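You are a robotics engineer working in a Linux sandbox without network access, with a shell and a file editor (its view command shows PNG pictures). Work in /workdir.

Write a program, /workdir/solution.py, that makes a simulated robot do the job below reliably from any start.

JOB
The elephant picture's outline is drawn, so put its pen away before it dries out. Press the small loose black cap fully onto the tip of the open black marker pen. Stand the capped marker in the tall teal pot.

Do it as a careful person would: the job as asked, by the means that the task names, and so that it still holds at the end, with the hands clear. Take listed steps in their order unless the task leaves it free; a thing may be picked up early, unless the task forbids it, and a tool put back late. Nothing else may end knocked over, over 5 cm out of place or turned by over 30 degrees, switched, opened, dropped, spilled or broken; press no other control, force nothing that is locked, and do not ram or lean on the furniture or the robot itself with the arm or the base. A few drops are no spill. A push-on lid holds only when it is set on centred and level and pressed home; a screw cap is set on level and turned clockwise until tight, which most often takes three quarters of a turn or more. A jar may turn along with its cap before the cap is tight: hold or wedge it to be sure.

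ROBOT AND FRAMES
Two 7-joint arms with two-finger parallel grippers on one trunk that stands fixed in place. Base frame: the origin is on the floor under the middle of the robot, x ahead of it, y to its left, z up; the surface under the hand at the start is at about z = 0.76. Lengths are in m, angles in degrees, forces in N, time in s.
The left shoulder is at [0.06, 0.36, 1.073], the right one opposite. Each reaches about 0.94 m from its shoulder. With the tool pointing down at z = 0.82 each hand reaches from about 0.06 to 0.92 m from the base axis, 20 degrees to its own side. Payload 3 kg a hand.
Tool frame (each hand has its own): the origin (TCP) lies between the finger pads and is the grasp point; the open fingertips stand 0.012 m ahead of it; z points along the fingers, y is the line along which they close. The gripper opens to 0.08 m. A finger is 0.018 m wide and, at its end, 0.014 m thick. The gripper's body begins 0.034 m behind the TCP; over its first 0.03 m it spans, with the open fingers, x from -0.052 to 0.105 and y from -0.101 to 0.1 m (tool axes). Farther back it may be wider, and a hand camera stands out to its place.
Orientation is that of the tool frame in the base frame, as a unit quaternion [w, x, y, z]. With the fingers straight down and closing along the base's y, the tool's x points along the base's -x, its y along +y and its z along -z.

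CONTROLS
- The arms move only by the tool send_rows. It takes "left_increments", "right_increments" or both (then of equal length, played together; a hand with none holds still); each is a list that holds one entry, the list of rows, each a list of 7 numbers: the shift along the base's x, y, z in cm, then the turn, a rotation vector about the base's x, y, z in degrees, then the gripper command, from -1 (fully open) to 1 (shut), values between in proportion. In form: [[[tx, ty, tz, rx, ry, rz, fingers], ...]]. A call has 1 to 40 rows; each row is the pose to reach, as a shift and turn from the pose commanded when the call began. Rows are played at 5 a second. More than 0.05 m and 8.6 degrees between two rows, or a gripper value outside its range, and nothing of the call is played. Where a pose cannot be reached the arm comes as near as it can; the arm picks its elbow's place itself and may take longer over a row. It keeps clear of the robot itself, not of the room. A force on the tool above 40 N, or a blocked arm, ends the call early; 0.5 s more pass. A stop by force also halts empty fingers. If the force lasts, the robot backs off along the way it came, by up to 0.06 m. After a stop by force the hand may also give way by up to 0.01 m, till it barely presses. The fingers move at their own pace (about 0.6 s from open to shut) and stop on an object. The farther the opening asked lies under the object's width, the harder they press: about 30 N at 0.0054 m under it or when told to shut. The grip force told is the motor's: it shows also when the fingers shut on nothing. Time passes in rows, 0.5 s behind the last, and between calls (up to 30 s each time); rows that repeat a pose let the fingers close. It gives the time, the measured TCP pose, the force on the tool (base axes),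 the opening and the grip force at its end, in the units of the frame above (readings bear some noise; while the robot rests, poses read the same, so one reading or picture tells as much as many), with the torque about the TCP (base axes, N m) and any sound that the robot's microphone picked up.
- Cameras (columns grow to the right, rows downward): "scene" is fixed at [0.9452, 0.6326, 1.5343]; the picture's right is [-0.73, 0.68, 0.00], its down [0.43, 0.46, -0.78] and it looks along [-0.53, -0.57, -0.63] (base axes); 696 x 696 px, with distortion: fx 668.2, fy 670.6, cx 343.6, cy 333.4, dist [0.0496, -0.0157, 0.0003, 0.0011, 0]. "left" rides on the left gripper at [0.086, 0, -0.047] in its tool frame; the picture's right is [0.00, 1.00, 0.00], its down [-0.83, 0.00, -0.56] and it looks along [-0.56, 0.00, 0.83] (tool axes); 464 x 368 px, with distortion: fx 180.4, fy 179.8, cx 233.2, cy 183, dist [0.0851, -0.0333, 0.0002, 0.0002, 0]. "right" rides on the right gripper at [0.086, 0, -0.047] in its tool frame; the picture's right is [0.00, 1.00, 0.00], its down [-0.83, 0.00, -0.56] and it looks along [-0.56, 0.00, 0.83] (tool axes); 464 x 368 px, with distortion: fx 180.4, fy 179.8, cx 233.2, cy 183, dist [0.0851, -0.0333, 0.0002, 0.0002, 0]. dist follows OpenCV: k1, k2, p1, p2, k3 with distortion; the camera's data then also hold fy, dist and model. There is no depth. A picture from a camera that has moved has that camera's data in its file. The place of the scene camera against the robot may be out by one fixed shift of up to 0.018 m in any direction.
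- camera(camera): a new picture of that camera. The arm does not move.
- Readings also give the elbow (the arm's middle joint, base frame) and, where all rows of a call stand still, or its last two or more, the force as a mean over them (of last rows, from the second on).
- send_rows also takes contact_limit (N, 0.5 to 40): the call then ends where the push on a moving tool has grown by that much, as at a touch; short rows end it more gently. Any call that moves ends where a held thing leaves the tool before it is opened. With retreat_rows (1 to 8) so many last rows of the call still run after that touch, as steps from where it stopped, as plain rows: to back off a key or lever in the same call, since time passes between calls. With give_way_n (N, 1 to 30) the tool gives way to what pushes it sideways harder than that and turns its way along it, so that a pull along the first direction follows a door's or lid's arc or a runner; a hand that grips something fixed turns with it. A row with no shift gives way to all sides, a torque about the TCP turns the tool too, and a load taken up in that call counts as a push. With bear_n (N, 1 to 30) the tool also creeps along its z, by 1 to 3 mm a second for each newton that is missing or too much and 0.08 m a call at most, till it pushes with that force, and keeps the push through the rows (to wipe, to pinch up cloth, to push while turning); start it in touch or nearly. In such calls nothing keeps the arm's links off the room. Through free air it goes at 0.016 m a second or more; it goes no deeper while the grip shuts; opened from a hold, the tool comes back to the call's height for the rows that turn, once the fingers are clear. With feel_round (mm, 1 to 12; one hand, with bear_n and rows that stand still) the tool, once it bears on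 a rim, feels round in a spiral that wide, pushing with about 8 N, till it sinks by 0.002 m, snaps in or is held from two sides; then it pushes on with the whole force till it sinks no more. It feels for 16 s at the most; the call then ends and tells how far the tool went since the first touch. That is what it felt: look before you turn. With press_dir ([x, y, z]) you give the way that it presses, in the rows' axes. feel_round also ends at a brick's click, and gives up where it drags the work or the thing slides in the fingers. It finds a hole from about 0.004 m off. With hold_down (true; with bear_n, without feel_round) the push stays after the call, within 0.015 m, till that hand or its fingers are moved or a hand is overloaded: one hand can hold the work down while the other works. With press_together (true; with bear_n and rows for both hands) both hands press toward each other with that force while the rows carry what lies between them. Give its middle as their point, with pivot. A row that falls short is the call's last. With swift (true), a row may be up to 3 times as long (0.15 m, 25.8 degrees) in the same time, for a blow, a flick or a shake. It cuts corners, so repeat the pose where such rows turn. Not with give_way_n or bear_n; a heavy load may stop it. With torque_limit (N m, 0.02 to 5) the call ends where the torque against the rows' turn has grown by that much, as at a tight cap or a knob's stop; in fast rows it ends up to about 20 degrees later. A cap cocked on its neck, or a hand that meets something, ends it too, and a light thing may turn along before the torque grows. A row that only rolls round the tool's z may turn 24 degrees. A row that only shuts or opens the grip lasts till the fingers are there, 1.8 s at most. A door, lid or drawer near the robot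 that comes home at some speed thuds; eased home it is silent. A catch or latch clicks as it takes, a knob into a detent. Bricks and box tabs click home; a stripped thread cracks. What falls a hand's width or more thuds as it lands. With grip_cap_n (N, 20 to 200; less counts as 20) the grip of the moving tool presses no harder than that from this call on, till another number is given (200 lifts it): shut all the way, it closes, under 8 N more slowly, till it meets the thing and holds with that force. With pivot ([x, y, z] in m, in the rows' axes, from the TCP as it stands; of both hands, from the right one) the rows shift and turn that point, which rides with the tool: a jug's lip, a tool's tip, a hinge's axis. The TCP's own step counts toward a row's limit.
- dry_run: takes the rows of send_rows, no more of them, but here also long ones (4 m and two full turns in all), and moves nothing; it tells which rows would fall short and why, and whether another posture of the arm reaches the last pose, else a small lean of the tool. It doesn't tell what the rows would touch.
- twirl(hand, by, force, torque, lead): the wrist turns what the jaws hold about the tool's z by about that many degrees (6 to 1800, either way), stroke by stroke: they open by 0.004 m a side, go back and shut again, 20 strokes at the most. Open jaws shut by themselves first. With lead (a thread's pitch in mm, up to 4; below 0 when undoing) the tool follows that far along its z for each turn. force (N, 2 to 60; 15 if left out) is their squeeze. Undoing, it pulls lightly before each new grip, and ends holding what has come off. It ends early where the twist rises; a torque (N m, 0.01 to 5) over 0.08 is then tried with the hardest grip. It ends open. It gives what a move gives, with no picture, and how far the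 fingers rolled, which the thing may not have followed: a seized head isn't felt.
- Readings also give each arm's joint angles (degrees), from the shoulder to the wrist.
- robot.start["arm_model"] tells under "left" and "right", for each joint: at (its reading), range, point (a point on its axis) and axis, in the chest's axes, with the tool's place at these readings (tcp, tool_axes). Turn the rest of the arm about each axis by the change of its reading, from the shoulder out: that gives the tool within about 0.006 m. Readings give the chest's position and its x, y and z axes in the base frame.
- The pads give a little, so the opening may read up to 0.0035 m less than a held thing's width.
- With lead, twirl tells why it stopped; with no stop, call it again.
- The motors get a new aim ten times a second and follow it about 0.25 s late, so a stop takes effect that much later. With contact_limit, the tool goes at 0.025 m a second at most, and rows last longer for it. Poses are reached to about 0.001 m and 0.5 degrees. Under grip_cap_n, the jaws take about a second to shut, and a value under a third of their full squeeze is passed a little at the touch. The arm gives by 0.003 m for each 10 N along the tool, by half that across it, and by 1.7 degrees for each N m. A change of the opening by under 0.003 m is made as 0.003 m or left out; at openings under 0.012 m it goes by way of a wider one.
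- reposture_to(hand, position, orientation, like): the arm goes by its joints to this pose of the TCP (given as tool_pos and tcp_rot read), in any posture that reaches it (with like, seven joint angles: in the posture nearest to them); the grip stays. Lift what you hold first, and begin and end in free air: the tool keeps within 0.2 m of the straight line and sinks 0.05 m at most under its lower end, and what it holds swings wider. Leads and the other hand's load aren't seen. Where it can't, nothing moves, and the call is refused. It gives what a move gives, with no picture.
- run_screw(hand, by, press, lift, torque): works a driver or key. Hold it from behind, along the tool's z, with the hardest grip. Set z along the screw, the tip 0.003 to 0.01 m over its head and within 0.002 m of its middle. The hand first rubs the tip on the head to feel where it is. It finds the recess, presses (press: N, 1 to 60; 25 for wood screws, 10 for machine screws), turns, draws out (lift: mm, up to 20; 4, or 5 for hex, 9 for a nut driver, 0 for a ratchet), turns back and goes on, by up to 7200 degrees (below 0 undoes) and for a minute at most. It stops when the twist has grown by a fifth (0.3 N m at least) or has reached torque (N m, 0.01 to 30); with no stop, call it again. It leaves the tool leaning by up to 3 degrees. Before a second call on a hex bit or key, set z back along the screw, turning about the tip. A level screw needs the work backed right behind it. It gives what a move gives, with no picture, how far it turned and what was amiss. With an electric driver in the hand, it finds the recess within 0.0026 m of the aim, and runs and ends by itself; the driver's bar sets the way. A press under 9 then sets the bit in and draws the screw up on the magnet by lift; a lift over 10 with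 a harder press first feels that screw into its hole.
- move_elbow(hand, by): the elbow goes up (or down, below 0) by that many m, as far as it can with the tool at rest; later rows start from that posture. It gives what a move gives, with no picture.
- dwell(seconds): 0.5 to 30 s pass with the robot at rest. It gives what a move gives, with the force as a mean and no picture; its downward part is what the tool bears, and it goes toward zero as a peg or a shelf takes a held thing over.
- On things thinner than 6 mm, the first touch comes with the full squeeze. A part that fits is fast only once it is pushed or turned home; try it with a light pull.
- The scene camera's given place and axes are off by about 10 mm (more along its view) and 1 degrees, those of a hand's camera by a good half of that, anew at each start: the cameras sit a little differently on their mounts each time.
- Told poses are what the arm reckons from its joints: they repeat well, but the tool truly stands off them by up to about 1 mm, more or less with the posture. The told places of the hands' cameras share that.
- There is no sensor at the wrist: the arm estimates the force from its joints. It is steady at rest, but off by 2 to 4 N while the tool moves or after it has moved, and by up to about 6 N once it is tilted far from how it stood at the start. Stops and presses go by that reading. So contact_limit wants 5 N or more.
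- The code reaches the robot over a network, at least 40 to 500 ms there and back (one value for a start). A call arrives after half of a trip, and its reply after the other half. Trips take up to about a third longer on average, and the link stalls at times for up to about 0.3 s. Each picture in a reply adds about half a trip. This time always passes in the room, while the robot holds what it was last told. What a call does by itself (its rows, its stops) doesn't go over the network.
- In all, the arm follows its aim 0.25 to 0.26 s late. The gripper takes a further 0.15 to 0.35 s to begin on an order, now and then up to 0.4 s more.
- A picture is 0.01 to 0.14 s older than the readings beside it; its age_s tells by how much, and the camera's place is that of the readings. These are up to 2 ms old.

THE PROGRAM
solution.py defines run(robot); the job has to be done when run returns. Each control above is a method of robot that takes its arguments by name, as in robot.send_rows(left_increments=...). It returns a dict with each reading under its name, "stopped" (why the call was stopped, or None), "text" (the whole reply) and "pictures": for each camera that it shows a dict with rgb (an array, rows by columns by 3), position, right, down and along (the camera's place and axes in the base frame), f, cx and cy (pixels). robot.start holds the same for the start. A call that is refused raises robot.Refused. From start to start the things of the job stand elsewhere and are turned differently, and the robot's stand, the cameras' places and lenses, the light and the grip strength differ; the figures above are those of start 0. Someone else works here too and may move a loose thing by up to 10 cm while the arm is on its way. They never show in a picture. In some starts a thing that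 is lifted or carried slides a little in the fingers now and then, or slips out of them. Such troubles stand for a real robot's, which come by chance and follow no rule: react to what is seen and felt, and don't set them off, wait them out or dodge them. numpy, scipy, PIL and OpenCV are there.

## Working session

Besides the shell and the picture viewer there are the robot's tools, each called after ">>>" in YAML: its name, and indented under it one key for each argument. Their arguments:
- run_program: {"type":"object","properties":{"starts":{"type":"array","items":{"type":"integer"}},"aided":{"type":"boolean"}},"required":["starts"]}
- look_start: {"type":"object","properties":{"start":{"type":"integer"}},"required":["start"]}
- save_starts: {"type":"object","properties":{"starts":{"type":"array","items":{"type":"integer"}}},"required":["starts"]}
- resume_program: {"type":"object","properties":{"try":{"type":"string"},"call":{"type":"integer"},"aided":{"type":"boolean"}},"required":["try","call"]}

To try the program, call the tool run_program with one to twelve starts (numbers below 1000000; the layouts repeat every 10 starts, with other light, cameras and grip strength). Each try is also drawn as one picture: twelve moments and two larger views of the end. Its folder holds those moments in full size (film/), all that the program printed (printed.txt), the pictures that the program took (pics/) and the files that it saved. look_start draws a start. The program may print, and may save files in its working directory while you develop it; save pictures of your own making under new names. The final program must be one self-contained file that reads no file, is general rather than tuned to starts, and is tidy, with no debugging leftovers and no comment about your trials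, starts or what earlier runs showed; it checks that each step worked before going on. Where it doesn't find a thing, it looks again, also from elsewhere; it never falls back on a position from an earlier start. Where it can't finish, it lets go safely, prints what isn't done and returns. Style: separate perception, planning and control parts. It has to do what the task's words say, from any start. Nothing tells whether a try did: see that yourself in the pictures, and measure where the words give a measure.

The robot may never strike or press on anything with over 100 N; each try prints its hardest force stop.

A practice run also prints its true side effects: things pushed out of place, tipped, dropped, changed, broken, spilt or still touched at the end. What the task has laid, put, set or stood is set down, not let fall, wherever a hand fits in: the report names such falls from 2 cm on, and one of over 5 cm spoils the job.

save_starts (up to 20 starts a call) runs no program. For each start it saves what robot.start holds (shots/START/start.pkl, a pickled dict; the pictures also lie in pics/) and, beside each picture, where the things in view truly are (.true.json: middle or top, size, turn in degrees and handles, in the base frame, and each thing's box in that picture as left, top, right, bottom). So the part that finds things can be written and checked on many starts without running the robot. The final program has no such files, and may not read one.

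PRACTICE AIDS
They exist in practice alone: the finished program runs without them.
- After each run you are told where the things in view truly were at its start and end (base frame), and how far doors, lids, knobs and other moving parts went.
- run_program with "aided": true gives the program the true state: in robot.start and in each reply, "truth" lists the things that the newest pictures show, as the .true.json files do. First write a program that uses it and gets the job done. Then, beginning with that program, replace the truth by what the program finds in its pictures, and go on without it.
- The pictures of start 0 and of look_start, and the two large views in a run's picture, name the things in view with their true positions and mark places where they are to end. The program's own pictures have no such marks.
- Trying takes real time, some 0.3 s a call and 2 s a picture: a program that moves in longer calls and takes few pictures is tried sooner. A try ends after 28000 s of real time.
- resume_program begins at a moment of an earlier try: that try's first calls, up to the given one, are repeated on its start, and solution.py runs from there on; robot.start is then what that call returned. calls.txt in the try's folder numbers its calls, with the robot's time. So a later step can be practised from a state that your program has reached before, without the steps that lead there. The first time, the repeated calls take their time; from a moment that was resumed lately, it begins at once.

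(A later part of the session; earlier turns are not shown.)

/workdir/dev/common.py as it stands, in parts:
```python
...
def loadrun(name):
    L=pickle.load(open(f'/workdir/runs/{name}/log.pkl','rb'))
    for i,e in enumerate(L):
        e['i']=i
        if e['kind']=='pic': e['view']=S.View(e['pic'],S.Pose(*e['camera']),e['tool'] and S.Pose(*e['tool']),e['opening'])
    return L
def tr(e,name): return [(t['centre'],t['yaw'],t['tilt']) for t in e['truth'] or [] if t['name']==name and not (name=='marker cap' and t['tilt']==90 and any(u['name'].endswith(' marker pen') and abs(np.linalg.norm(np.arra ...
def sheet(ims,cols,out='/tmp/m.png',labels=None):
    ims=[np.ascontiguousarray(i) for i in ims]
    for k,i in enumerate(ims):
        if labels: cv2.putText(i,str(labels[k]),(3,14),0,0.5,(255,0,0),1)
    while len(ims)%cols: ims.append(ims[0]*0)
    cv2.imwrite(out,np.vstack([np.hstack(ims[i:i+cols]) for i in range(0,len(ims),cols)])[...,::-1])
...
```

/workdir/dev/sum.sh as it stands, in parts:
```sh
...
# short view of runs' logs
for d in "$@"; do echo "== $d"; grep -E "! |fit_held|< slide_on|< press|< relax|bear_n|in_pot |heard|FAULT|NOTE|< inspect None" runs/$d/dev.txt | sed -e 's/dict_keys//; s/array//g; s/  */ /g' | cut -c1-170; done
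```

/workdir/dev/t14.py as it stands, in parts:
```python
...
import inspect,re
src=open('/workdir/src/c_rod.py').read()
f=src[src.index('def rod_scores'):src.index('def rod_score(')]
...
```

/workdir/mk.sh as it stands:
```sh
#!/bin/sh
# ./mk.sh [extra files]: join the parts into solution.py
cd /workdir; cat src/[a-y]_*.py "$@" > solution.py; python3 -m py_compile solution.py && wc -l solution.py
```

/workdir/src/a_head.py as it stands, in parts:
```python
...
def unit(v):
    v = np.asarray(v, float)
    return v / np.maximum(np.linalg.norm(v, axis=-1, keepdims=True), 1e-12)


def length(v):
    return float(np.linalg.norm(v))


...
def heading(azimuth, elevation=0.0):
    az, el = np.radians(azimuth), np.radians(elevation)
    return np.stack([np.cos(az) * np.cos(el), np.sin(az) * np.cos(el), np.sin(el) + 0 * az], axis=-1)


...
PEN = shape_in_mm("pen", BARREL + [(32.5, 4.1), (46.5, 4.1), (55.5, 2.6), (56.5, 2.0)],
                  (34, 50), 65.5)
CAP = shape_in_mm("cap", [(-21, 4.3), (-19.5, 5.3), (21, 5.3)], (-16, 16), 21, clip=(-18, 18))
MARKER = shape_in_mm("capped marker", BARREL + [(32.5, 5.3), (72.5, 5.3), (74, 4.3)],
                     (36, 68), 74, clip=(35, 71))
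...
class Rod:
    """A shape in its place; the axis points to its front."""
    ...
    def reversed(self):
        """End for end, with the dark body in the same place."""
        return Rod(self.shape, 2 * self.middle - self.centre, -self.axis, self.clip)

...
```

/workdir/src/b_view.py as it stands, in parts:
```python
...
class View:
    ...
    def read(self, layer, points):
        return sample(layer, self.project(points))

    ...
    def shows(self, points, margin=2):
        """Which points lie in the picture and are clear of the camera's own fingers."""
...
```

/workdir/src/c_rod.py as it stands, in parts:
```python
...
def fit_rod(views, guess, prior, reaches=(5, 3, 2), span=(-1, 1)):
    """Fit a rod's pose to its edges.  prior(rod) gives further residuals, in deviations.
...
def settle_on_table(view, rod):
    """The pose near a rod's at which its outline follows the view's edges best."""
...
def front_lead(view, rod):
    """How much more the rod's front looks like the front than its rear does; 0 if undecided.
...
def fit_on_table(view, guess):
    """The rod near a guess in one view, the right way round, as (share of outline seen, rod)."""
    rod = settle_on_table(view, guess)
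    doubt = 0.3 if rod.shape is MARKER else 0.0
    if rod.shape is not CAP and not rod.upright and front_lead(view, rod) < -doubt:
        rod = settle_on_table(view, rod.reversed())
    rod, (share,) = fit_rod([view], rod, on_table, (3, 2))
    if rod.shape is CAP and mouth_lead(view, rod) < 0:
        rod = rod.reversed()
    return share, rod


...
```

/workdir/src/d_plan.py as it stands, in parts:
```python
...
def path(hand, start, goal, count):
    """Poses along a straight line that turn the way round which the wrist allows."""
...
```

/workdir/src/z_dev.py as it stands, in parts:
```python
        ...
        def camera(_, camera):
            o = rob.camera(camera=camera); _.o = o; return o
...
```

View /tmp/m.png

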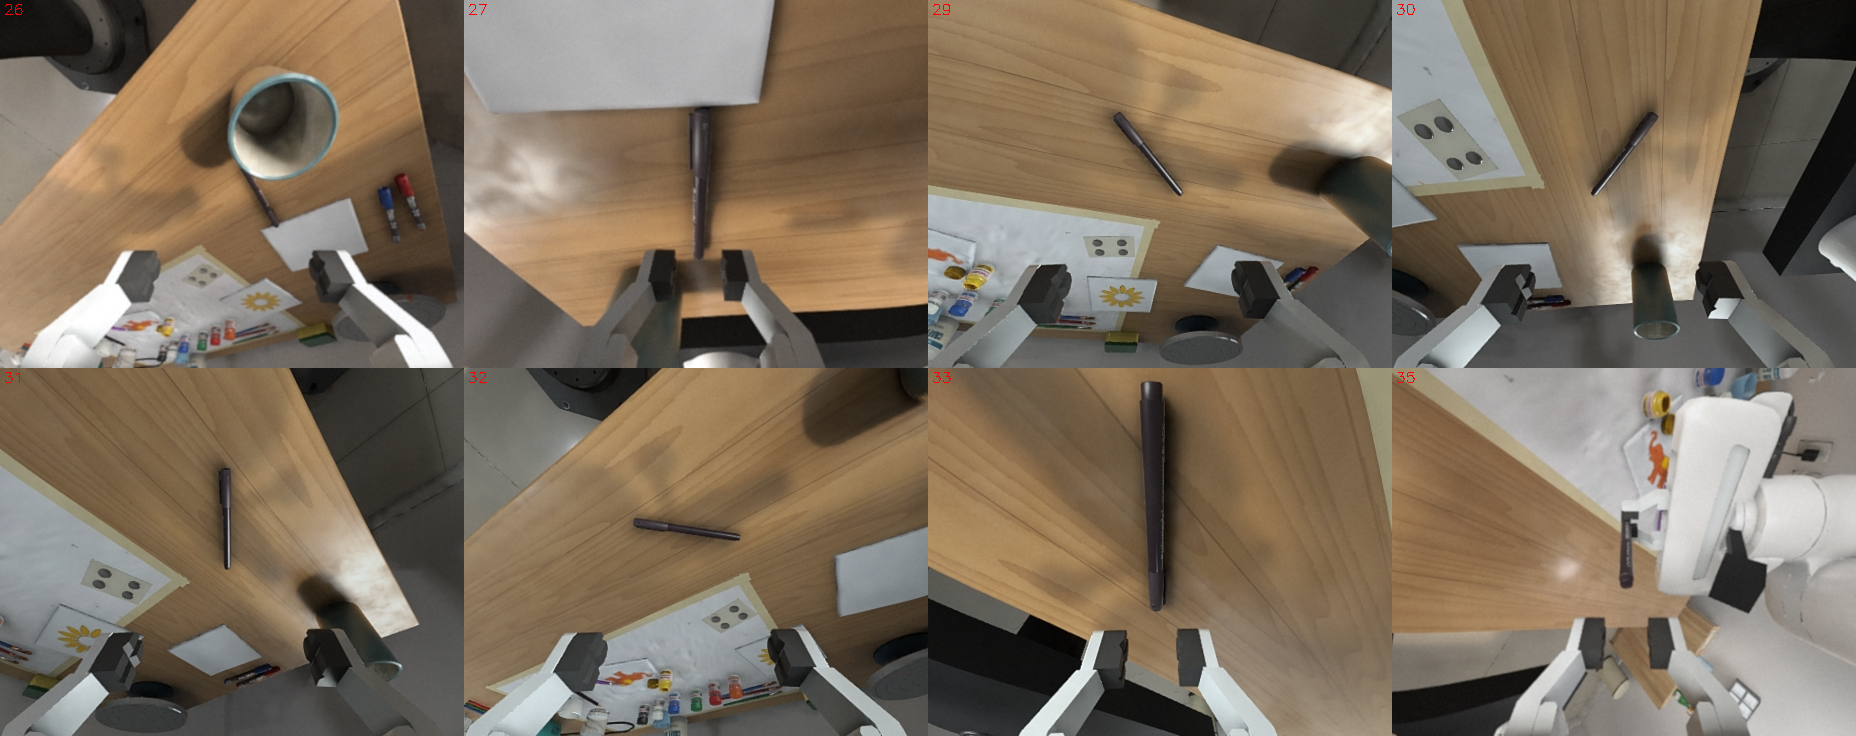

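```bash
cd /workdir/dev; cat > t37.py <<'E'
from common import *
from S import *
rows=[]
def both(v,T):
    r=settle_on_table(v,T); out=[]
    for x in (r,settle_on_table(v,r.reversed())):
        f,(sh,)=fit_rod([v],x,on_table,(3,2)); out+=[sh,front_lead(v,f)]
    return out
import os
for d in sorted(glob.glob('../runs/01[1-9]*')):
    if not os.path.exists(d+'/log.pkl'): continue
    L=loadrun(d.split('/')[-1])
    for e in L:
        if e['kind']!='pic' or not e['truth'] or not ('hover' in e['who'] or 'inspect' in e['who']): continue
        t=tr(e,'marker pen'); v=e['view']
        if not t or t[0][0][2]>0.775: continue
        c=np.array(t[0][0])
        cap=[u['centre'] for u in e['truth'] if u['name']=='marker cap' and abs(np.linalg.norm(np.array(u['centre'])-c)-0.053)<0.003]
        T=Rod(MARKER,c,unit(np.array(cap[0])-c)) if cap else Rod(PEN,c,heading(t[0][1]+90))
        if not v.shows(T.ends).all() or length(T.centre-v.camera.p)>0.3: continue
        if not cap and e['t']<60 and np.random.rand()<0.6: continue
        rows.append((T.shape.name,d[8:],e['i'],*both(v,T)))
for r in rows:
    if r[0]!='pen' or r[3]-r[5]<0.05 or r[4]-r[6]<0.4: print(r[:3],np.round(r[3:],2),'d share',round(r[3]-r[5],2),'d lead',round(r[4]-r[6],2))
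print(len(rows))
E
python t37.py
```

```text
('pen', '011_start901000', 7) [ 0.81  0.32  0.76 -0.32] d share 0.04 d lead 0.63
('pen', '011_start902001', 3) [ 0.85  0.6   0.83 -0.59] d share 0.01 d lead 1.19
('pen', '011_start903002', 3) [ 0.78  0.53  0.78 -0.45] d share 0.0 d lead 0.98
('pen', '011_start904003', 3) [ 0.84  0.53  0.83 -0.56] d share 0.01 d lead 1.09
('pen', '011_start904003', 7) [ 0.86  0.1   0.74 -0.22] d share 0.12 d lead 0.33
('pen', '011_start905004', 4) [ 0.83  0.57  0.78 -0.57] d share 0.05 d lead 1.14
('capped marker', '011_start905004', 27) [ 0.62  0.3   0.7  -0.14] d share -0.08 d lead 0.44
('capped marker', '011_start905004', 28) [ 0.66  0.43  0.7  -0.2 ] d share -0.05 d lead 0.63
('capped marker', '011_start905004', 30) [ 0.76  0.46  0.65 -0.29] d share 0.11 d lead 0.76
('capped marker', '011_start905004', 31) [ 0.73  0.23  0.74 -0.23] d share -0.01 d lead 0.46
('capped marker', '011_start905004', 32) [ 0.69  0.4   0.69 -0.15] d share 0.0 d lead 0.54
('capped marker', '011_start905004', 34) [ 0.99  0.14  0.84 -0.07] d share 0.15 d lead 0.21
('capped marker', '011_start905004', 35) [ 0.87  0.18  0.78 -0.12] d share 0.09 d lead 0.3
('pen', '011_start906005', 4) [ 0.89  0.    0.81 -0.11] d share 0.08 d lead 0.11
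('pen', '012_start906005', 4) [ 0.89  0.04  0.81 -0.11] d share 0.08 d lead 0.15
('pen', '012_start906005', 6) [ 0.93  0.42  0.91 -0.41] d share 0.01 d lead 0.83
('pen', '012_start907006', 9) [ 0.83  0.47  0.82 -0.53] d share 0.01 d lead 1.0
('pen', '012_start910009', 3) [ 0.93  0.37  0.93 -0.4 ] d share 0.0 d lead 0.77
('pen', '014_start902019', 4) [ 0.83  0.46  0.79 -0.52] d share 0.04 d lead 0.98
('pen', '014_start902019', 29) [ 0.84  0.24  0.82 -0.29] d share 0.01 d lead 0.53
('pen', '014_start902019', 30) [ 0.82  0.39  0.79 -0.54] d share 0.03 d lead 0.93
('pen', '014_start911001', 3) [ 0.79  0.44  0.78 -0.46] d share 0.01 d lead 0.89
('pen', '014_start911006', 3) [ 0.84  0.45  0.83 -0.5 ] d share 0.01 d lead 0.95
('pen', '018_start911006', 3) [ 0.85  0.44  0.84 -0.47] d share 0.01 d lead 0.91
('pen', '018_start911006', 6) [ 0.92  0.24  0.88 -0.27] d share 0.04 d lead 0.52
('pen', '018_start912003', 6) [ 0.9   0.31  0.85 -0.28] d share 0.04 d lead 0.59
('pen', '018_start912003', 7) [ 0.89  0.07  0.71 -0.17] d share 0.18 d lead 0.24
('capped marker', '018_start912003', 28) [ 0.45  1.88  0.34 -1.85] d share 0.12 d lead 3.73
('capped marker', '018_start912003', 29) [ 0.82  0.5   0.58 -0.23] d share 0.24 d lead 0.73
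('capped marker', '018_start912003', 30) [ 0.64  0.7   0.79 -0.29] d share -0.15 d lead 1.0
('capped marker', '018_start912003', 31) [ 0.63  1.55  0.62 -1.55] d share 0.01 d lead 3.1
('capped marker', '018_start912003', 32) [ 0.63  0.35  0.64 -0.22] d share -0.01 d lead 0.57
('capped marker', '018_start912003', 33) [ 0.59  0.37  0.46 -0.3 ] d share 0.13 d lead 0.67
('capped marker', '018_start912003', 34) [ 0.63  1.47  0.62 -1.5 ] d share 0.01 d lead 2.97
('capped marker', '018_start912003', 35) [ 0.66  0.19  0.64 -0.05] d share 0.02 d lead 0.24
('capped marker', '018_start912003', 36) [ 0.57  0.2   0.53 -0.9 ] d share 0.04 d lead 1.1
('capped marker', '018_start912003', 37) [ 0.77  0.64  0.73 -0.59] d share 0.04 d lead 1.23
('capped marker', '018_start912003', 38) [ 0.68  0.11  0.73 -0.12] d share -0.05 d lead 0.23
('capped marker', '018_start912003', 39) [ 0.79  0.29  0.63 -0.3 ] d share 0.16 d lead 0.59
('capped marker', '018_start912003', 40) [ 0.64  1.71  0.63 -1.76] d share 0.01 d lead 3.47
('capped marker', '018_start912003', 41) [ 0.64  0.29  0.62 -0.08] d share 0.01 d lead 0.37
('capped marker', '018_start912003', 42) [ 0.54  0.27  0.5  -0.38] d share 0.04 d lead 0.65
('capped marker', '018_start912003', 43) [ 0.73  0.7   0.71 -0.67] d share 0.03 d lead 1.37
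('capped marker', '018_start912003', 44) [ 0.66  0.14  0.71 -0.12] d share -0.05 d lead 0.26
('capped marker', '018_start912003', 45) [ 0.56  0.47  0.55 -0.39] d share 0.01 d lead 0.86
('capped marker', '018_start912003', 46) [ 0.63  1.57  0.63 -1.6 ] d share 0.0 d lead 3.17
('capped marker', '018_start912003', 47) [ 0.64  0.15  0.64 -0.05] d share 0.0 d lead 0.2
('capped marker', '018_start912003', 48) [ 0.53  0.39  0.58 -1.09] d share -0.05 d lead 1.48
('capped marker', '018_start912003', 49) [ 0.74  0.72  0.69 -0.68] d share 0.05 d lead 1.4
('capped marker', '018_start912003', 50) [ 0.66  0.17  0.68 -0.18] d share -0.03 d lead 0.35
('capped marker', '018_start912003', 51) [ 0.76  0.41  0.6  -0.3 ] d share 0.16 d lead 0.71
('capped marker', '018_start912003', 52) [ 0.63  1.8   0.63 -1.88] d share 0.0 d lead 3.68
('capped marker', '018_start912003', 53) [ 0.65  0.14  0.61 -0.01] d share 0.04 d lead 0.15
('capped marker', '018_start912003', 54) [0.76 0.12 0.53 0.51] d share 0.24 d lead -0.39
('capped marker', '018_start912003', 55) [ 0.63  1.35  0.62 -1.39] d share 0.01 d lead 2.74
('capped marker', '018_start912003', 56) [ 0.64  0.13  0.62 -0.03] d share 0.02 d lead 0.17
('capped marker', '018_start912003', 57) [ 0.56  0.43  0.48 -0.58] d share 0.08 d lead 1.01
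('capped marker', '018_start912003', 58) [ 0.74  0.73  0.72 -0.67] d share 0.02 d lead 1.4
('capped marker', '018_start912003', 59) [ 0.79  0.22  0.67 -0.19] d share 0.12 d lead 0.41
('capped marker', '018_start912003', 60) [ 0.63  1.27  0.62 -1.29] d share 0.01 d lead 2.56
('capped marker', '018_start912003', 61) [ 0.62  0.12  0.62 -0.03] d share 0.01 d lead 0.15
('capped marker', '018_start912003', 62) [0.72 0.22 0.5  0.15] d share 0.22 d lead 0.07
('capped marker', '018_start912003', 63) [ 0.64  1.54  0.63 -1.5 ] d share 0.01 d lead 3.04
('capped marker', '018_start912003', 64) [ 0.69  0.32  0.62 -0.18] d share 0.07 d lead 0.5
('capped marker', '018_start912003', 65) [ 0.77  0.33  0.59 -0.37] d share 0.18 d lead 0.7
('capped marker', '018_start912003', 66) [ 0.63  1.61  0.62 -1.6 ] d share 0.01 d lead 3.2
('capped marker', '018_start912003', 67) [ 0.67  0.37  0.65 -0.2 ] d share 0.02 d lead 0.57
('capped marker', '018_start912003', 68) [ 0.8   0.22  0.46 -0.13] d share 0.34 d lead 0.35
('capped marker', '018_start912003', 69) [ 0.62  1.55  0.62 -1.56] d share 0.0 d lead 3.11
('capped marker', '018_start912003', 70) [ 0.69  0.35  0.68 -0.12] d share 0.02 d lead 0.47
('capped marker', '018_start912003', 71) [ 0.78  0.38  0.6  -0.24] d share 0.18 d lead 0.61
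('capped marker', '018_start912003', 73) [ 0.89  0.3   0.76 -0.14] d share 0.13 d lead 0.44
('capped marker', '018_start912003', 74) [ 0.86  0.73  0.66 -0.33] d share 0.2 d lead 1.06
('pen', '018_start912007', 4) [ 0.78  0.74  0.79 -0.78] d share -0.01 d lead 1.53
('pen', '018_start912007', 8) [ 0.65  0.03  0.73 -0.1 ] d share -0.08 d lead 0.13
('capped marker', '018_start912007', 31) [ 0.88  1.03  0.88 -1.07] d share 0.0 d lead 2.1
('capped marker', '018_start912007', 32) [0.94 0.08 0.87 0.1 ] d share 0.07 d lead -0.03
('capped marker', '018_start912007', 33) [0.5  0.42 0.57 0.06] d share -0.07 d lead 0.36
('capped marker', '018_start912007', 34) [ 0.49 -0.1   0.62  0.13] d share -0.13 d lead -0.23
('capped marker', '018_start912007', 35) [ 0.54 -0.23  0.6   0.04] d share -0.07 d lead -0.27
('capped marker', '018_start912007', 37) [0.89 0.01 0.79 0.02] d share 0.1 d lead -0.0
('capped marker', '018_start912007', 39) [ 0.9  -0.05  0.78  0.07] d share 0.12 d lead -0.12
('capped marker', '018_start912007', 40) [0.49 0.62 0.55 0.03] d share -0.07 d lead 0.59
('capped marker', '018_start912007', 42) [ 0.84 -0.05  0.75  0.09] d share 0.08 d lead -0.14
('pen', '019_start911006', 6) [ 0.88  0.31  0.86 -0.33] d share 0.02 d lead 0.65
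('pen', '019_start912000', 6) [ 0.85  0.26  0.84 -0.26] d share 0.01 d lead 0.51
('capped marker', '019_start912000', 24) [ 0.83  0.08  0.75 -0.03] d share 0.08 d lead 0.11
('capped marker', '019_start912000', 25) [ 0.99  0.36  0.7  -0.33] d share 0.29 d lead 0.69
('capped marker', '019_start912000', 27) [0.92 0.08 0.81 0.12] d share 0.12 d lead -0.05
('capped marker', '019_start912000', 28) [ 0.84 -0.04  0.84  0.08] d share -0.01 d lead -0.13
('capped marker', '019_start912003', 24) [ 1.    0.49  1.   -0.48] d share 0.0 d lead 0.97
('capped marker', '019_start912003', 25) [ 0.93 -0.08  0.85  0.1 ] d share 0.09 d lead -0.18
('capped marker', '019_start912003', 27) [ 1.   -0.1   0.88  0.24] d share 0.12 d lead -0.33
('capped marker', '019_start912003', 28) [ 0.93  0.41  0.77 -0.25] d share 0.16 d lead 0.65
('capped marker', '019_start912003', 29) [ 0.92 -0.29  0.94  0.43] d share -0.03 d lead -0.71
('capped marker', '019_start912007', 26) [ 0.94 -0.04  0.8  -0.05] d share 0.14 d lead 0.02
('capped marker', '019_start912007', 27) [ 0.67 -0.29  0.6   0.26] d share 0.07 d lead -0.55
('capped marker', '019_start912007', 29) [ 1.    0.57  0.85 -0.32] d share 0.15 d lead 0.88
('capped marker', '019_start912007', 30) [ 0.62  0.46  0.59 -0.38] d share 0.03 d lead 0.84
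('capped marker', '019_start912007', 31) [ 0.57  0.55  0.6  -0.55] d share -0.03 d lead 1.11
('capped marker', '019_start912007', 32) [ 1.    0.17  0.86 -0.05] d share 0.14 d lead 0.22
('capped marker', '019_start912007', 33) [ 0.92 -0.    0.77 -0.04] d share 0.14 d lead 0.04
124
```

```bash
cd /workdir; cat > dev/sub.py <<'E'
def sub(p,*pairs):
    p='/workdir/src/'+p; s=open(p).read()
    for a,b in pairs:
        assert s.count(a)==1,(p,a,s.count(a)); s=s.replace(a,b)
    open(p,'w').write(s)
E
cd dev; python - <<'E'
from sub import sub
sub('c_rod.py',
('''    rod = settle_on_table(view, guess)
    doubt = 0.3 if rod.shape is MARKER else 0.0
    if rod.shape is not CAP and not rod.upright and front_lead(view, rod) < -doubt:
        rod = settle_on_table(view, rod.reversed())
    rod, (share,) = fit_rod([view], rod, on_table, (3, 2))
''','''    ways = [settle_on_table(view, guess)]
    if guess.shape is not CAP and not guess.upright:
        ways.append(settle_on_table(view, ways[0].reversed()))
    fits = [fit_rod([view], way, on_table, (3, 2)) for way in ways]
    trust = 3.0 if guess.shape is MARKER else 0.3       # in the outline, against front_lead
    rod, (share,) = max(fits, key=lambda fit: front_lead(view, fit[0]) + trust * fit[1][0])
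'''))
E
cd ..; ./mk.sh src/z_dev.py
```

```text
1835 solution.py
```

>>> run_program:
  starts: [120,121,122,123,124,125,126,127,128,129]

```text
start 120: the program ran to its end; ended at 181 s after 99 calls; force stops 0; side effects: none; picture: runs/020_start120/film.png
truly, at the start (base frame, m): marker pen middle [0.743, -0.08, 0.765], turned 75.0 degrees; brush pot middle [0.413, 0.37, 0.81], turned -8.0 degrees; paint jar middle [0.757, -0.127, 0.779], turned -118.0 degrees; marker cap middle [0.57, -0.039, 0.781], turned -90.0 degrees; elephant picture middle [0.731, -0.221, 0.762], turned -107.0 degrees; paint jar lid middle [0.772, -0.177, 0.77], turned -90.0 degrees; flat paintbrush middle [0.668, -0.304, 0.767], turned 45.0 degrees; paint jar lid middle [0.879, -0.186, 0.795], turned -104.0 degrees; blank board middle [0.68, 0.36, 0.762], turned -97.0 degrees; paint jar lid middle [0.897, -0.124, 0.795], turned -91.0 degrees; paint jar lid middle [0.888, -0.248, 0.795], turned -67.0 degrees; paint jar lid middle [0.888, -0.062, 0.795], turned -78.0 degrees; stick-on mirror middle [0.632, 0.118, 0.762], turned -90.0 degrees; paint jar middle [0.879, -0.186, 0.779], turned -104.0 degrees; stick-on mirror middle [0.659, 0.124, 0.762], turned -90.0 degrees; marker cap middle [0.642, 0.484, 0.766], turned 85.0 degrees
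truly, at the end (base frame, m): marker pen middle [0.429, 0.358, 0.83], turned 122.0 degrees; brush pot middle [0.413, 0.37, 0.81], turned -8.0 degrees; marker cap middle [0.439, 0.35, 0.881], turned -15.0 degrees; tape roll middle [0.63, -0.387, 0.763], turned 96.0 degrees; eraser middle [0.62, -0.5, 0.766], turned -65.0 degrees; marker cap middle [0.642, 0.484, 0.766], turned 85.0 degrees; marker cap middle [0.632, 0.51, 0.766], turned 92.0 degrees; blank board middle [0.68, 0.36, 0.762], turned -97.0 degrees; flat paintbrush middle [0.668, -0.304, 0.767], turned 45.0 degrees; blue marker pen middle [0.695, 0.48, 0.766], turned 85.0 degrees; red marker pen middle [0.685, 0.512, 0.766], turned 92.0 degrees; pencil middle [0.734, -0.392, 0.763], turned -14.0 degrees; mixing cup middle [0.75, -0.445, 0.776], turned -90.0 degrees; elephant picture middle [0.731, -0.221, 0.762], turned -107.0 degrees; dryer switch middle [0.776, -0.635, 0.81], slid to -0.0 (shut 0.0, open 0.016); rinsing glass middle [0.85, -0.455, 0.803], turned -90.0 degrees
truly, parts that move: dryer switch slides from 0 (shut) to 16 (open) mm: -0 at the start, -0 to -0 on the way, -0 at the end
Done: the capped marker stands in the teal pot.

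start 121: the program ran to its end; ended at 177 s after 103 calls; force stops 0; side effects: none; picture: runs/020_start121/film.png
truly, at the start (base frame, m): marker pen middle [0.743, -0.13, 0.765], turned 75.0 degrees; brush pot middle [0.516, 0.341, 0.81], turned 19.0 degrees; marker cap middle [0.57, -0.089, 0.781], turned -90.0 degrees; paint jar middle [0.757, -0.177, 0.779], turned -118.0 degrees; blank board middle [0.68, 0.31, 0.762], turned -97.0 degrees; paint jar lid middle [0.772, -0.227, 0.77], turned -90.0 degrees; elephant picture middle [0.731, -0.271, 0.762], turned -107.0 degrees
truly, at the end (base frame, m): marker pen middle [0.531, 0.328, 0.83], turned 119.0 degrees; brush pot middle [0.516, 0.341, 0.81], turned 19.0 degrees; marker cap middle [0.539, 0.318, 0.882], turned -19.0 degrees; tape roll middle [0.63, -0.437, 0.763], turned 96.0 degrees; marker cap middle [0.632, 0.46, 0.766], turned 92.0 degrees; marker cap middle [0.642, 0.434, 0.766], turned 85.0 degrees; eraser middle [0.62, -0.55, 0.766], turned -65.0 degrees; flat paintbrush middle [0.668, -0.354, 0.767], turned 45.0 degrees; red marker pen middle [0.685, 0.462, 0.766], turned 92.0 degrees; blue marker pen middle [0.695, 0.43, 0.766], turned 85.0 degrees; blank board middle [0.68, 0.31, 0.762], turned -97.0 degrees; pencil middle [0.734, -0.442, 0.763], turned -14.0 degrees; mixing cup middle [0.75, -0.495, 0.776], turned -90.0 degrees; elephant picture middle [0.731, -0.271, 0.762], turned -107.0 degrees; paint jar lid middle [0.772, -0.227, 0.77], turned -90.0 degrees; rinsing glass middle [0.85, -0.505, 0.803], turned -90.0 degrees
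Done: the capped marker stands in the teal pot.

start 122: the program ran to its end; ended at 141 s after 92 calls; force stops 0; side effects: none; picture: runs/020_start122/film.png
truly, at the start (base frame, m): marker pen middle [0.793, -0.079, 0.765], turned 75.0 degrees; brush pot middle [0.527, 0.212, 0.81], turned -18.0 degrees; blank board middle [0.73, 0.36, 0.762], turned -97.0 degrees; marker cap middle [0.62, -0.039, 0.781], turned -90.0 degrees; stick-on mirror middle [0.682, 0.119, 0.762], turned -90.0 degrees; stick-on mirror middle [0.709, 0.124, 0.762], turned -90.0 degrees; backing card middle [0.7, 0.1, 0.76], turned -78.0 degrees; marker cap middle [0.692, 0.484, 0.766], turned 85.0 degrees; stick-on mirror middle [0.691, 0.076, 0.762], turned -90.0 degrees; stick-on mirror middle [0.718, 0.081, 0.762], turned -90.0 degrees; marker cap middle [0.682, 0.51, 0.766], turned 92.0 degrees; flat paintbrush middle [0.718, -0.303, 0.767], turned 45.0 degrees; blue marker pen middle [0.745, 0.48, 0.766], turned 85.0 degrees
truly, at the end (base frame, m): marker pen middle [0.539, 0.195, 0.831], turned 109.0 degrees; brush pot middle [0.527, 0.212, 0.81], turned -18.0 degrees; marker cap middle [0.545, 0.185, 0.882], turned -34.0 degrees; eraser middle [0.67, -0.5, 0.766], turned -65.0 degrees; tape roll middle [0.68, -0.387, 0.763], turned 96.0 degrees; marker cap middle [0.682, 0.51, 0.766], turned 92.0 degrees; blank board middle [0.73, 0.36, 0.762], turned -97.0 degrees; flat paintbrush middle [0.718, -0.303, 0.767], turned 45.0 degrees; blue marker pen middle [0.745, 0.48, 0.766], turned 85.0 degrees; pencil middle [0.784, -0.392, 0.763], turned -14.0 degrees; mixing cup middle [0.8, -0.445, 0.776], turned -90.0 degrees; elephant picture middle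 [0.781, -0.221, 0.762], turned -107.0 degrees; dryer switch middle [0.826, -0.635, 0.81], slid to -0.0 (shut 0.0, open 0.016); stick-on mirror middle [0.682, 0.119, 0.762], turned -90.0 degrees; stick-on mirror middle [0.709, 0.124, 0.762], turned -90.0 degrees; colouring pencil middle [0.721, -0.723, 0.763], turned -2.0 degrees
truly, parts that move: dryer switch slides from 0 (shut) to 16 (open) mm: -0 at the start, -0 to -0 on the way, -0 at the end
Done: the capped marker stands in the teal pot.

start 123: the program ran to its end; ended at 252 s after 159 calls; force stops 0; side effects: none; picture: runs/020_start123/film.png
truly, at the start (base frame, m): marker pen middle [0.743, -0.13, 0.765], turned 75.0 degrees; brush pot middle [0.514, 0.216, 0.81], turned -124.0 degrees; blank board middle [0.68, 0.31, 0.762], turned -97.0 degrees; marker cap middle [0.642, 0.434, 0.766], turned 85.0 degrees; marker cap middle [0.632, 0.46, 0.766], turned 92.0 degrees; blue marker pen middle [0.695, 0.43, 0.766], turned 85.0 degrees; red marker pen middle [0.685, 0.462, 0.766], turned 92.0 degrees; marker cap middle [0.57, -0.089, 0.781], turned -90.0 degrees; stick-on mirror middle [0.659, 0.074, 0.762], turned -90.0 degrees; stick-on mirror middle [0.632, 0.068, 0.762], turned -90.0 degrees; paint jar middle [0.757, -0.177, 0.779], turned -118.0 degrees; backing card middle [0.65, 0.05, 0.76], turned -78.0 degrees; elephant picture middle [0.731, -0.271, 0.762], turned -107.0 degrees; flat paintbrush middle [0.668, -0.354, 0.767], turned 45.0 degrees; paint jar lid middle [0.772, -0.227, 0.77], turned -90.0 degrees; stick-on mirror middle [0.668, 0.031, 0.762], turned -90.0 degrees
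truly, at the end (base frame, m): marker pen middle [0.524, 0.199, 0.83], turned 108.0 degrees; brush pot middle [0.514, 0.216, 0.81], turned -124.0 degrees; marker cap middle [0.532, 0.189, 0.882], turned -126.0 degrees; tape roll middle [0.63, -0.437, 0.763], turned 96.0 degrees; marker cap middle [0.632, 0.46, 0.766], turned 92.0 degrees; marker cap middle [0.642, 0.434, 0.766], turned 85.0 degrees; eraser middle [0.62, -0.55, 0.766], turned -65.0 degrees; flat paintbrush middle [0.668, -0.354, 0.767], turned 45.0 degrees; red marker pen middle [0.685, 0.462, 0.766], turned 92.0 degrees; blue marker pen middle [0.695, 0.43, 0.766], turned 85.0 degrees; blank board middle [0.68, 0.31, 0.762], turned -97.0 degrees; pencil middle [0.734, -0.442, 0.763], turned -14.0 degrees; mixing cup middle [0.75, -0.495, 0.776], turned -90.0 degrees; elephant picture middle [0.731, -0.271, 0.762], turned -107.0 degrees; paint jar lid middle [0.772, -0.227, 0.77], turned -90.0 degrees; rinsing glass middle [0.85, -0.505, 0.803], turned -90.0 degrees
Trying again: the cap slipped out of the fingers.
Done: the capped marker stands in the teal pot.

start 124: the program ran to its end; ended at 324 s after 218 calls; force stops 1, the hardest at 44 N; side effects: none; picture: runs/020_start124/film.png
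truly, at the start (base frame, m): marker pen middle [0.693, -0.18, 0.765], turned 75.0 degrees; brush pot middle [0.318, 0.023, 0.81], turned 59.0 degrees; stick-on mirror middle [0.582, 0.018, 0.762], turned -90.0 degrees; stick-on mirror middle [0.609, 0.024, 0.762], turned -90.0 degrees; blank board middle [0.63, 0.26, 0.762], turned -97.0 degrees; backing card middle [0.6, 0.0, 0.76], turned -78.0 degrees; stick-on mirror middle [0.591, -0.025, 0.762], turned -90.0 degrees; stick-on mirror middle [0.618, -0.019, 0.762], turned -90.0 degrees; marker cap middle [0.592, 0.384, 0.766], turned 85.0 degrees; flower picture middle [0.775, 0.045, 0.762], turned -84.0 degrees; blue marker pen middle [0.645, 0.38, 0.766], turned 85.0 degrees; marker cap middle [0.52, -0.139, 0.781], turned -90.0 degrees; marker cap middle [0.582, 0.41, 0.766], turned 92.0 degrees; red marker pen middle [0.635, 0.412, 0.766], turned 92.0 degrees
truly, at the end (base frame, m): marker pen middle [0.317, 0.003, 0.831], turned 72.0 degrees; brush pot middle [0.318, 0.023, 0.81], turned 59.0 degrees; marker cap middle [0.582, 0.41, 0.766], turned 92.0 degrees; marker cap middle [0.592, 0.384, 0.766], turned 85.0 degrees; tape roll middle [0.58, -0.487, 0.763], turned 96.0 degrees; flat paintbrush middle [0.618, -0.404, 0.767], turned 45.0 degrees; red marker pen middle [0.635, 0.412, 0.766], turned 92.0 degrees; blue marker pen middle [0.645, 0.38, 0.766], turned 85.0 degrees; pencil middle [0.684, -0.492, 0.763], turned -14.0 degrees; eraser middle [0.57, -0.6, 0.766], turned -65.0 degrees; elephant picture middle [0.681, -0.321, 0.762], turned -107.0 degrees; blank board middle [0.63, 0.26, 0.762], turned -97.0 degrees; mixing cup middle [0.7, -0.545, 0.776], turned -90.0 degrees; paint jar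 lid middle [0.722, -0.277, 0.77], turned -90.0 degrees; paint jar middle [0.707, -0.227, 0.779], turned -118.0 degrees; rinsing glass middle [0.8, -0.555, 0.803], turned -90.0 degrees
Trying again: the cap slipped out of the fingers.
Trying again: the cap slipped out of the fingers.
Trying again: the cap slipped out of the fingers.
Trying again: the left hand did not get where it should (stopped in row 11 (right hand): the force on the tool passed its limit at 44 N (the readings are from after the stop) (hand on the other arm); the commanded pose is now the measured one).
Trying again: the right hand did not get where it should (out of reach).
Done: the capped marker stands in the teal pot.

start 125: the program ran to its end; ended at 184 s after 101 calls; force stops 0; side effects: brush pot was pushed out of place; black marker/cap is still touched; picture: runs/020_start125/film.png
truly, at the start (base frame, m): marker pen middle [0.743, -0.08, 0.765], turned 75.0 degrees; brush pot middle [0.495, 0.188, 0.81], turned 116.0 degrees; blank board middle [0.68, 0.36, 0.762], turned -97.0 degrees; stick-on mirror middle [0.632, 0.118, 0.762], turned -90.0 degrees; stick-on mirror middle [0.659, 0.124, 0.762], turned -90.0 degrees; backing card middle [0.65, 0.1, 0.76], turned -78.0 degrees; stick-on mirror middle [0.641, 0.075, 0.762], turned -90.0 degrees; stick-on mirror middle [0.668, 0.081, 0.762], turned -90.0 degrees; marker cap middle [0.642, 0.484, 0.766], turned 85.0 degrees; blue marker pen middle [0.695, 0.48, 0.766], turned 85.0 degrees; marker cap middle [0.632, 0.51, 0.766], turned 92.0 degrees; red marker pen middle [0.685, 0.512, 0.766], turned 92.0 degrees; flower picture middle [0.825, 0.145, 0.762], turned -84.0 degrees; marker cap middle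 [0.57, -0.039, 0.781], turned -90.0 degrees; flat paintbrush middle [0.668, -0.304, 0.767], turned 45.0 degrees
truly, at the end (base frame, m): marker pen middle [0.52, 0.453, 0.956], turned 166.0 degrees; brush pot middle [0.536, 0.264, 0.81], turned -153.0 degrees; marker cap middle [0.519, 0.454, 1.009], turned 24.0 degrees; tape roll middle [0.63, -0.387, 0.763], turned 96.0 degrees; eraser middle [0.62, -0.5, 0.766], turned -65.0 degrees; marker cap middle [0.642, 0.484, 0.766], turned 85.0 degrees; marker cap middle [0.632, 0.51, 0.766], turned 92.0 degrees; blank board middle [0.68, 0.36, 0.762], turned -97.0 degrees; flat paintbrush middle [0.668, -0.304, 0.767], turned 45.0 degrees; blue marker pen middle [0.695, 0.48, 0.766], turned 85.0 degrees; red marker pen middle [0.685, 0.512, 0.766], turned 92.0 degrees; pencil middle [0.734, -0.392, 0.763], turned -14.0 degrees; mixing cup middle [0.75, -0.445, 0.776], turned -90.0 degrees; elephant picture middle [0.731, -0.221, 0.762], turned -107.0 degrees; dryer switch middle [0.776, -0.635, 0.81], slid to -0.0 (shut 0.0, open 0.016); rinsing glass middle [0.85, -0.455, 0.803], turned -90.0 degrees
truly, parts that move: dryer switch slides from 0 (shut) to 16 (open) mm: -0 at the start, -0 to -0 on the way, -0 at the end
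Done: the capped marker stands in the teal pot.

start 126: the program ran to its end; ended at 167 s after 97 calls; force stops 0; side effects: none; picture: runs/020_start126/film.png
truly, at the start (base frame, m): marker pen middle [0.693, -0.13, 0.765], turned 75.0 degrees; brush pot middle [0.423, 0.087, 0.81], turned 177.0 degrees; stick-on mirror middle [0.609, 0.074, 0.762], turned -90.0 degrees; stick-on mirror middle [0.582, 0.068, 0.762], turned -90.0 degrees; backing card middle [0.6, 0.05, 0.76], turned -78.0 degrees; flat paintbrush middle [0.618, -0.354, 0.767], turned 45.0 degrees; stick-on mirror middle [0.618, 0.031, 0.762], turned -90.0 degrees; stick-on mirror middle [0.591, 0.025, 0.762], turned -90.0 degrees; blank board middle [0.63, 0.31, 0.762], turned -97.0 degrees; flower picture middle [0.775, 0.095, 0.762], turned -84.0 degrees; marker cap middle [0.52, -0.089, 0.781], turned -90.0 degrees; elephant picture middle [0.681, -0.271, 0.762], turned -107.0 degrees; tape roll middle [0.58, -0.437, 0.763], turned 96.0 degrees; paint jar middle [0.707, -0.177, 0.779], turned -118.0 degrees; paint jar lid middle [0.722, -0.227, 0.77], turned -90.0 degrees; pencil middle [0.684, -0.442, 0.763], turned -14.0 degrees
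truly, at the end (base frame, m): marker pen middle [0.428, 0.067, 0.83], turned 88.0 degrees; brush pot middle [0.423, 0.087, 0.81], turned 177.0 degrees; tape roll middle [0.58, -0.437, 0.763], turned 96.0 degrees; marker cap middle [0.592, 0.434, 0.766], turned 85.0 degrees; marker cap middle [0.582, 0.46, 0.766], turned 92.0 degrees; flat paintbrush middle [0.618, -0.354, 0.767], turned 45.0 degrees; red marker pen middle [0.635, 0.462, 0.766], turned 92.0 degrees; eraser middle [0.57, -0.55, 0.766], turned -65.0 degrees; blue marker pen middle [0.645, 0.43, 0.766], turned 85.0 degrees; pencil middle [0.684, -0.442, 0.763], turned -14.0 degrees; blank board middle [0.63, 0.31, 0.762], turned -97.0 degrees; mixing cup middle [0.7, -0.495, 0.776], turned -90.0 degrees; elephant picture middle [0.681, -0.271, 0.762], turned -107.0 degrees; rinsing glass middle [0.8, -0.505, 0.803], turned -90.0 degrees; paint jar lid middle [0.722, -0.227, 0.77], turned -90.0 degrees; dryer switch middle [0.726, -0.685, 0.81], slid to -0.0 (shut 0.0, open 0.016)
truly, parts that move: dryer switch slides from 0 (shut) to 16 (open) mm: -0 at the start, -0 to -0 on the way, -0 at the end
Done: the capped marker stands in the teal pot.

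start 127: the program ran to its end; ended at 266 s after 171 calls; force stops 0; side effects: none; picture: runs/020_start127/film.png
truly, at the start (base frame, m): marker pen middle [0.793, -0.08, 0.765], turned 75.0 degrees; brush pot middle [0.458, 0.314, 0.81], turned 173.0 degrees; blank board middle [0.73, 0.36, 0.762], turned -97.0 degrees; marker cap middle [0.692, 0.484, 0.766], turned 85.0 degrees; marker cap middle [0.682, 0.51, 0.766], turned 92.0 degrees; stick-on mirror middle [0.682, 0.118, 0.762], turned -90.0 degrees; stick-on mirror middle [0.709, 0.124, 0.762], turned -90.0 degrees; blue marker pen middle [0.745, 0.48, 0.766], turned 85.0 degrees; backing card middle [0.7, 0.1, 0.76], turned -78.0 degrees; red marker pen middle [0.735, 0.512, 0.766], turned 92.0 degrees; stick-on mirror middle [0.691, 0.075, 0.762], turned -90.0 degrees; stick-on mirror middle [0.718, 0.081, 0.762], turned -90.0 degrees; marker cap middle [0.62, -0.039, 0.781], turned -90.0 degrees; flower picture middle [0.875, 0.145, 0.762], turned -84.0 degrees
truly, at the end (base frame, m): marker pen middle [0.472, 0.302, 0.83], turned 111.0 degrees; brush pot middle [0.458, 0.314, 0.81], turned 173.0 degrees; marker cap middle [0.484, 0.291, 0.88], turned 157.0 degrees; eraser middle [0.67, -0.5, 0.766], turned -65.0 degrees; tape roll middle [0.68, -0.387, 0.763], turned 96.0 degrees; marker cap middle [0.692, 0.484, 0.766], turned 85.0 degrees; marker cap middle [0.682, 0.51, 0.766], turned 92.0 degrees; blank board middle [0.73, 0.36, 0.762], turned -97.0 degrees; flat paintbrush middle [0.718, -0.304, 0.767], turned 45.0 degrees; blue marker pen middle [0.745, 0.48, 0.766], turned 85.0 degrees; red marker pen middle [0.735, 0.512, 0.766], turned 92.0 degrees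; pencil middle [0.784, -0.392, 0.763], turned -14.0 degrees; mixing cup middle [0.8, -0.445, 0.776], turned -90.0 degrees; elephant picture middle [0.781, -0.221, 0.762], turned -107.0 degrees; dryer switch middle [0.826, -0.635, 0.81], slid to -0.0 (shut 0.0, open 0.016); stick-on mirror middle [0.682, 0.118, 0.762], turned -90.0 degrees
truly, parts that move: dryer switch slides from 0 (shut) to 16 (open) mm: -0 at the start, -0 to -0 on the way, -0 at the end
Trying again: the cap slipped out of the fingers.
Done: the capped marker stands in the teal pot.

start 128: the program ran to its end; ended at 148 s after 97 calls; force stops 0; side effects: none; picture: runs/020_start128/film.png
truly, at the start (base frame, m): marker pen middle [0.693, -0.18, 0.765], turned 75.0 degrees; brush pot middle [0.406, 0.256, 0.81], turned 4.0 degrees; blank board middle [0.63, 0.26, 0.762], turned -97.0 degrees; marker cap middle [0.52, -0.139, 0.781], turned -90.0 degrees; blue marker pen middle [0.645, 0.38, 0.766], turned 85.0 degrees; stick-on mirror middle [0.609, 0.024, 0.762], turned -90.0 degrees; marker cap middle [0.592, 0.384, 0.766], turned 85.0 degrees; stick-on mirror middle [0.582, 0.018, 0.762], turned -90.0 degrees; paint jar middle [0.707, -0.227, 0.779], turned -118.0 degrees; flat paintbrush middle [0.618, -0.404, 0.767], turned 45.0 degrees; backing card middle [0.6, 0.0, 0.76], turned -78.0 degrees; elephant picture middle [0.681, -0.321, 0.762], turned -107.0 degrees; marker cap middle [0.582, 0.41, 0.766], turned 92.0 degrees; red marker pen middle [0.635, 0.412, 0.766], turned 92.0 degrees; stick-on mirror middle [0.618, -0.019, 0.762], turned -90.0 degrees; paint jar lid middle [0.722, -0.277, 0.77], turned -90.0 degrees
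truly, at the end (base frame, m): marker pen middle [0.418, 0.239, 0.831], turned 107.0 degrees; brush pot middle [0.406, 0.256, 0.81], turned 4.0 degrees; marker cap middle [0.423, 0.229, 0.882], turned -29.0 degrees; marker cap middle [0.582, 0.41, 0.766], turned 92.0 degrees; marker cap middle [0.592, 0.384, 0.766], turned 85.0 degrees; tape roll middle [0.58, -0.487, 0.763], turned 96.0 degrees; flat paintbrush middle [0.618, -0.404, 0.767], turned 45.0 degrees; red marker pen middle [0.635, 0.412, 0.766], turned 92.0 degrees; blue marker pen middle [0.645, 0.38, 0.766], turned 85.0 degrees; pencil middle [0.684, -0.492, 0.763], turned -14.0 degrees; eraser middle [0.57, -0.6, 0.766], turned -65.0 degrees; elephant picture middle [0.681, -0.321, 0.762], turned -107.0 degrees; blank board middle [0.63, 0.26, 0.762], turned -97.0 degrees; mixing cup middle [0.7, -0.545, 0.776], turned -90.0 degrees; paint jar lid middle [0.722, -0.277, 0.77], turned -90.0 degrees; paint jar middle [0.707, -0.227, 0.779], turned -118.0 degrees
Done: the capped marker stands in the teal pot.

start 129: the program ran to its end; ended at 167 s after 99 calls; force stops 0; side effects: none; picture: runs/020_start129/film.png
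truly, at the start (base frame, m): marker pen middle [0.793, -0.18, 0.765], turned 75.0 degrees; brush pot middle [0.497, 0.032, 0.81], turned -135.0 degrees; flat paintbrush middle [0.718, -0.404, 0.767], turned 45.0 degrees; tape roll middle [0.68, -0.487, 0.763], turned 96.0 degrees; marker cap middle [0.62, -0.139, 0.781], turned -90.0 degrees; elephant picture middle [0.781, -0.321, 0.762], turned -107.0 degrees; pencil middle [0.784, -0.492, 0.763], turned -14.0 degrees; eraser middle [0.67, -0.6, 0.766], turned -65.0 degrees; paint jar middle [0.807, -0.227, 0.779], turned -118.0 degrees; paint jar lid middle [0.822, -0.277, 0.77], turned -90.0 degrees; stick-on mirror middle [0.682, 0.018, 0.762], turned -90.0 degrees; stick-on mirror middle [0.709, 0.024, 0.762], turned -90.0 degrees; mixing cup middle [0.8, -0.545, 0.776], turned -90.0 degrees; blank board middle [0.73, 0.26, 0.762], turned -97.0 degrees; backing card middle [0.7, 0.0, 0.76], turned -78.0 degrees; stick-on mirror middle [0.691, -0.025, 0.762], turned -90.0 degrees
truly, at the end (base frame, m): marker pen middle [0.502, 0.015, 0.83], turned 84.0 degrees; brush pot middle [0.497, 0.032, 0.81], turned -135.0 degrees; marker cap middle [0.682, 0.41, 0.766], turned 92.0 degrees; tape roll middle [0.68, -0.487, 0.763], turned 96.0 degrees; marker cap middle [0.692, 0.384, 0.766], turned 85.0 degrees; flat paintbrush middle [0.718, -0.404, 0.767], turned 45.0 degrees; eraser middle [0.67, -0.6, 0.766], turned -65.0 degrees; red marker pen middle [0.735, 0.412, 0.766], turned 92.0 degrees; blue marker pen middle [0.745, 0.38, 0.766], turned 85.0 degrees; pencil middle [0.784, -0.492, 0.763], turned -14.0 degrees; blank board middle [0.73, 0.26, 0.762], turned -97.0 degrees; elephant picture middle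 [0.781, -0.321, 0.762], turned -107.0 degrees; mixing cup middle [0.8, -0.545, 0.776], turned -90.0 degrees; paint jar lid middle [0.822, -0.277, 0.77], turned -90.0 degrees; paint jar middle [0.807, -0.227, 0.779], turned -118.0 degrees; marker cap middle [0.505, 0.0, 0.881], turned -52.0 degrees
Done: the capped marker stands in the teal pot.
```

```bash
cd /workdir; sed -n '/> gauge/,$p' runs/020_start125/dev.txt | sed -e 's/dict_keys//; s/array//g; s/  */ /g' | cut -c1-190; cd dev; cat > t38.py <<'E'
from common import *
L=loadrun('020_start125')
E=[e for e in L if e['kind']=='pic'][-6:]
sheet([cv2.resize(e['pic']['rgb'],None,fx=1.35,fy=1.35,interpolation=cv2.INTER_CUBIC) for e in E],3,labels=[(e['i'],e['t'],e['who'][-3]) for e in E])
E
python t38.py
```

```text
[105.4] > gauge
 fit_held pen [22.1 -0. 8.6] ax [57.3 0. -0.1] -> pen [21.4 0.2 11.9] ax [57.3 -0.8 1.6] 0.75
 fit_held cap [-0.3 0. 8.5] ax [-0.2 -0. 57.3] -> cap [ 0.7 -1.4 11.3] ax [ 0.1 -1.1 57.3] 1.0
[111.5] < gauge ['cap [ 0.7 -1.4 11.3] ax [ 0.1 -1.1 57.3]', 'pen [21.4 0.2 11.9] ax [57.3 -0.8 1.6]']
[111.5] > slide_on
 call 116.1 ['left'] (['contact_limit']) stopped in row 12 (left hand): the force on the tool changed by as much as was asked; the [] [([ 590.7, -153. , 965.7])]
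 call 124.9 ['left'] (['bear_n', 'feel_round', 'press_dir']) stopped in row 10 (left hand): it sank and bears again, or is held from two sides; the com [] [([ 599.2, -160.5, 952.1])]
[124.9] < slide_on None depth 32.6 F 3.8 -0.9 grip 21.0 21.2
[124.9] > press
 push 6.2 -3.4
 push 8.5 -5.3
 push 10.3 -6.9
 push 11.3 -8.2
 call 129.8 ['left'] ([]) ['heard: snap'] [([ 601.6, -164. , 949.4])]
[129.8] < press None depth 33.8 F 11.3 -8.2 grip 21.1 21.5
[129.8] > relax
[131.2] < relax None depth 33.9 F 2.9 -0.1 grip 20.8 21.1
[131.2] > pass_on
[136.1] > stand_in_pot
[136.1] > measure_marker
 fit_held capped marker [ 0.8 -2.4 64.2] ax [ -0.1 1.1 -57.3] -> capped marker [ 4.8 -1.5 52.1] ax [ -1.7 1.6 -57.2] 0.97
[144.6] < measure_marker capped marker [ 5.2 -1.9 64.1] ax [ -1.7 1.6 -57.2]
[144.6] > locate_pot
 pot 0.86 [494. 188.]
[148.0] < locate_pot [494. 188. 860.]
 pot 0.89 [494. 190.]
 pot 0.85 [494. 190.]
 call 159.2 ['left'] (['contact_limit']) stopped in row 14 (left hand): the force on the tool changed by as much as was asked; the [] [([496. , 186.6, 895.7])]
[164.3] > check_marker
 pot 0.82 [496. 202.]
 pot 0.79 [488. 220.]
 in_pot 2 False
 pot 0.8 [488. 222.]
 in_pot 3 False
 pot 0.9 [500. 220.]
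 in_pot 4 True
[176.3] < check_marker True
```

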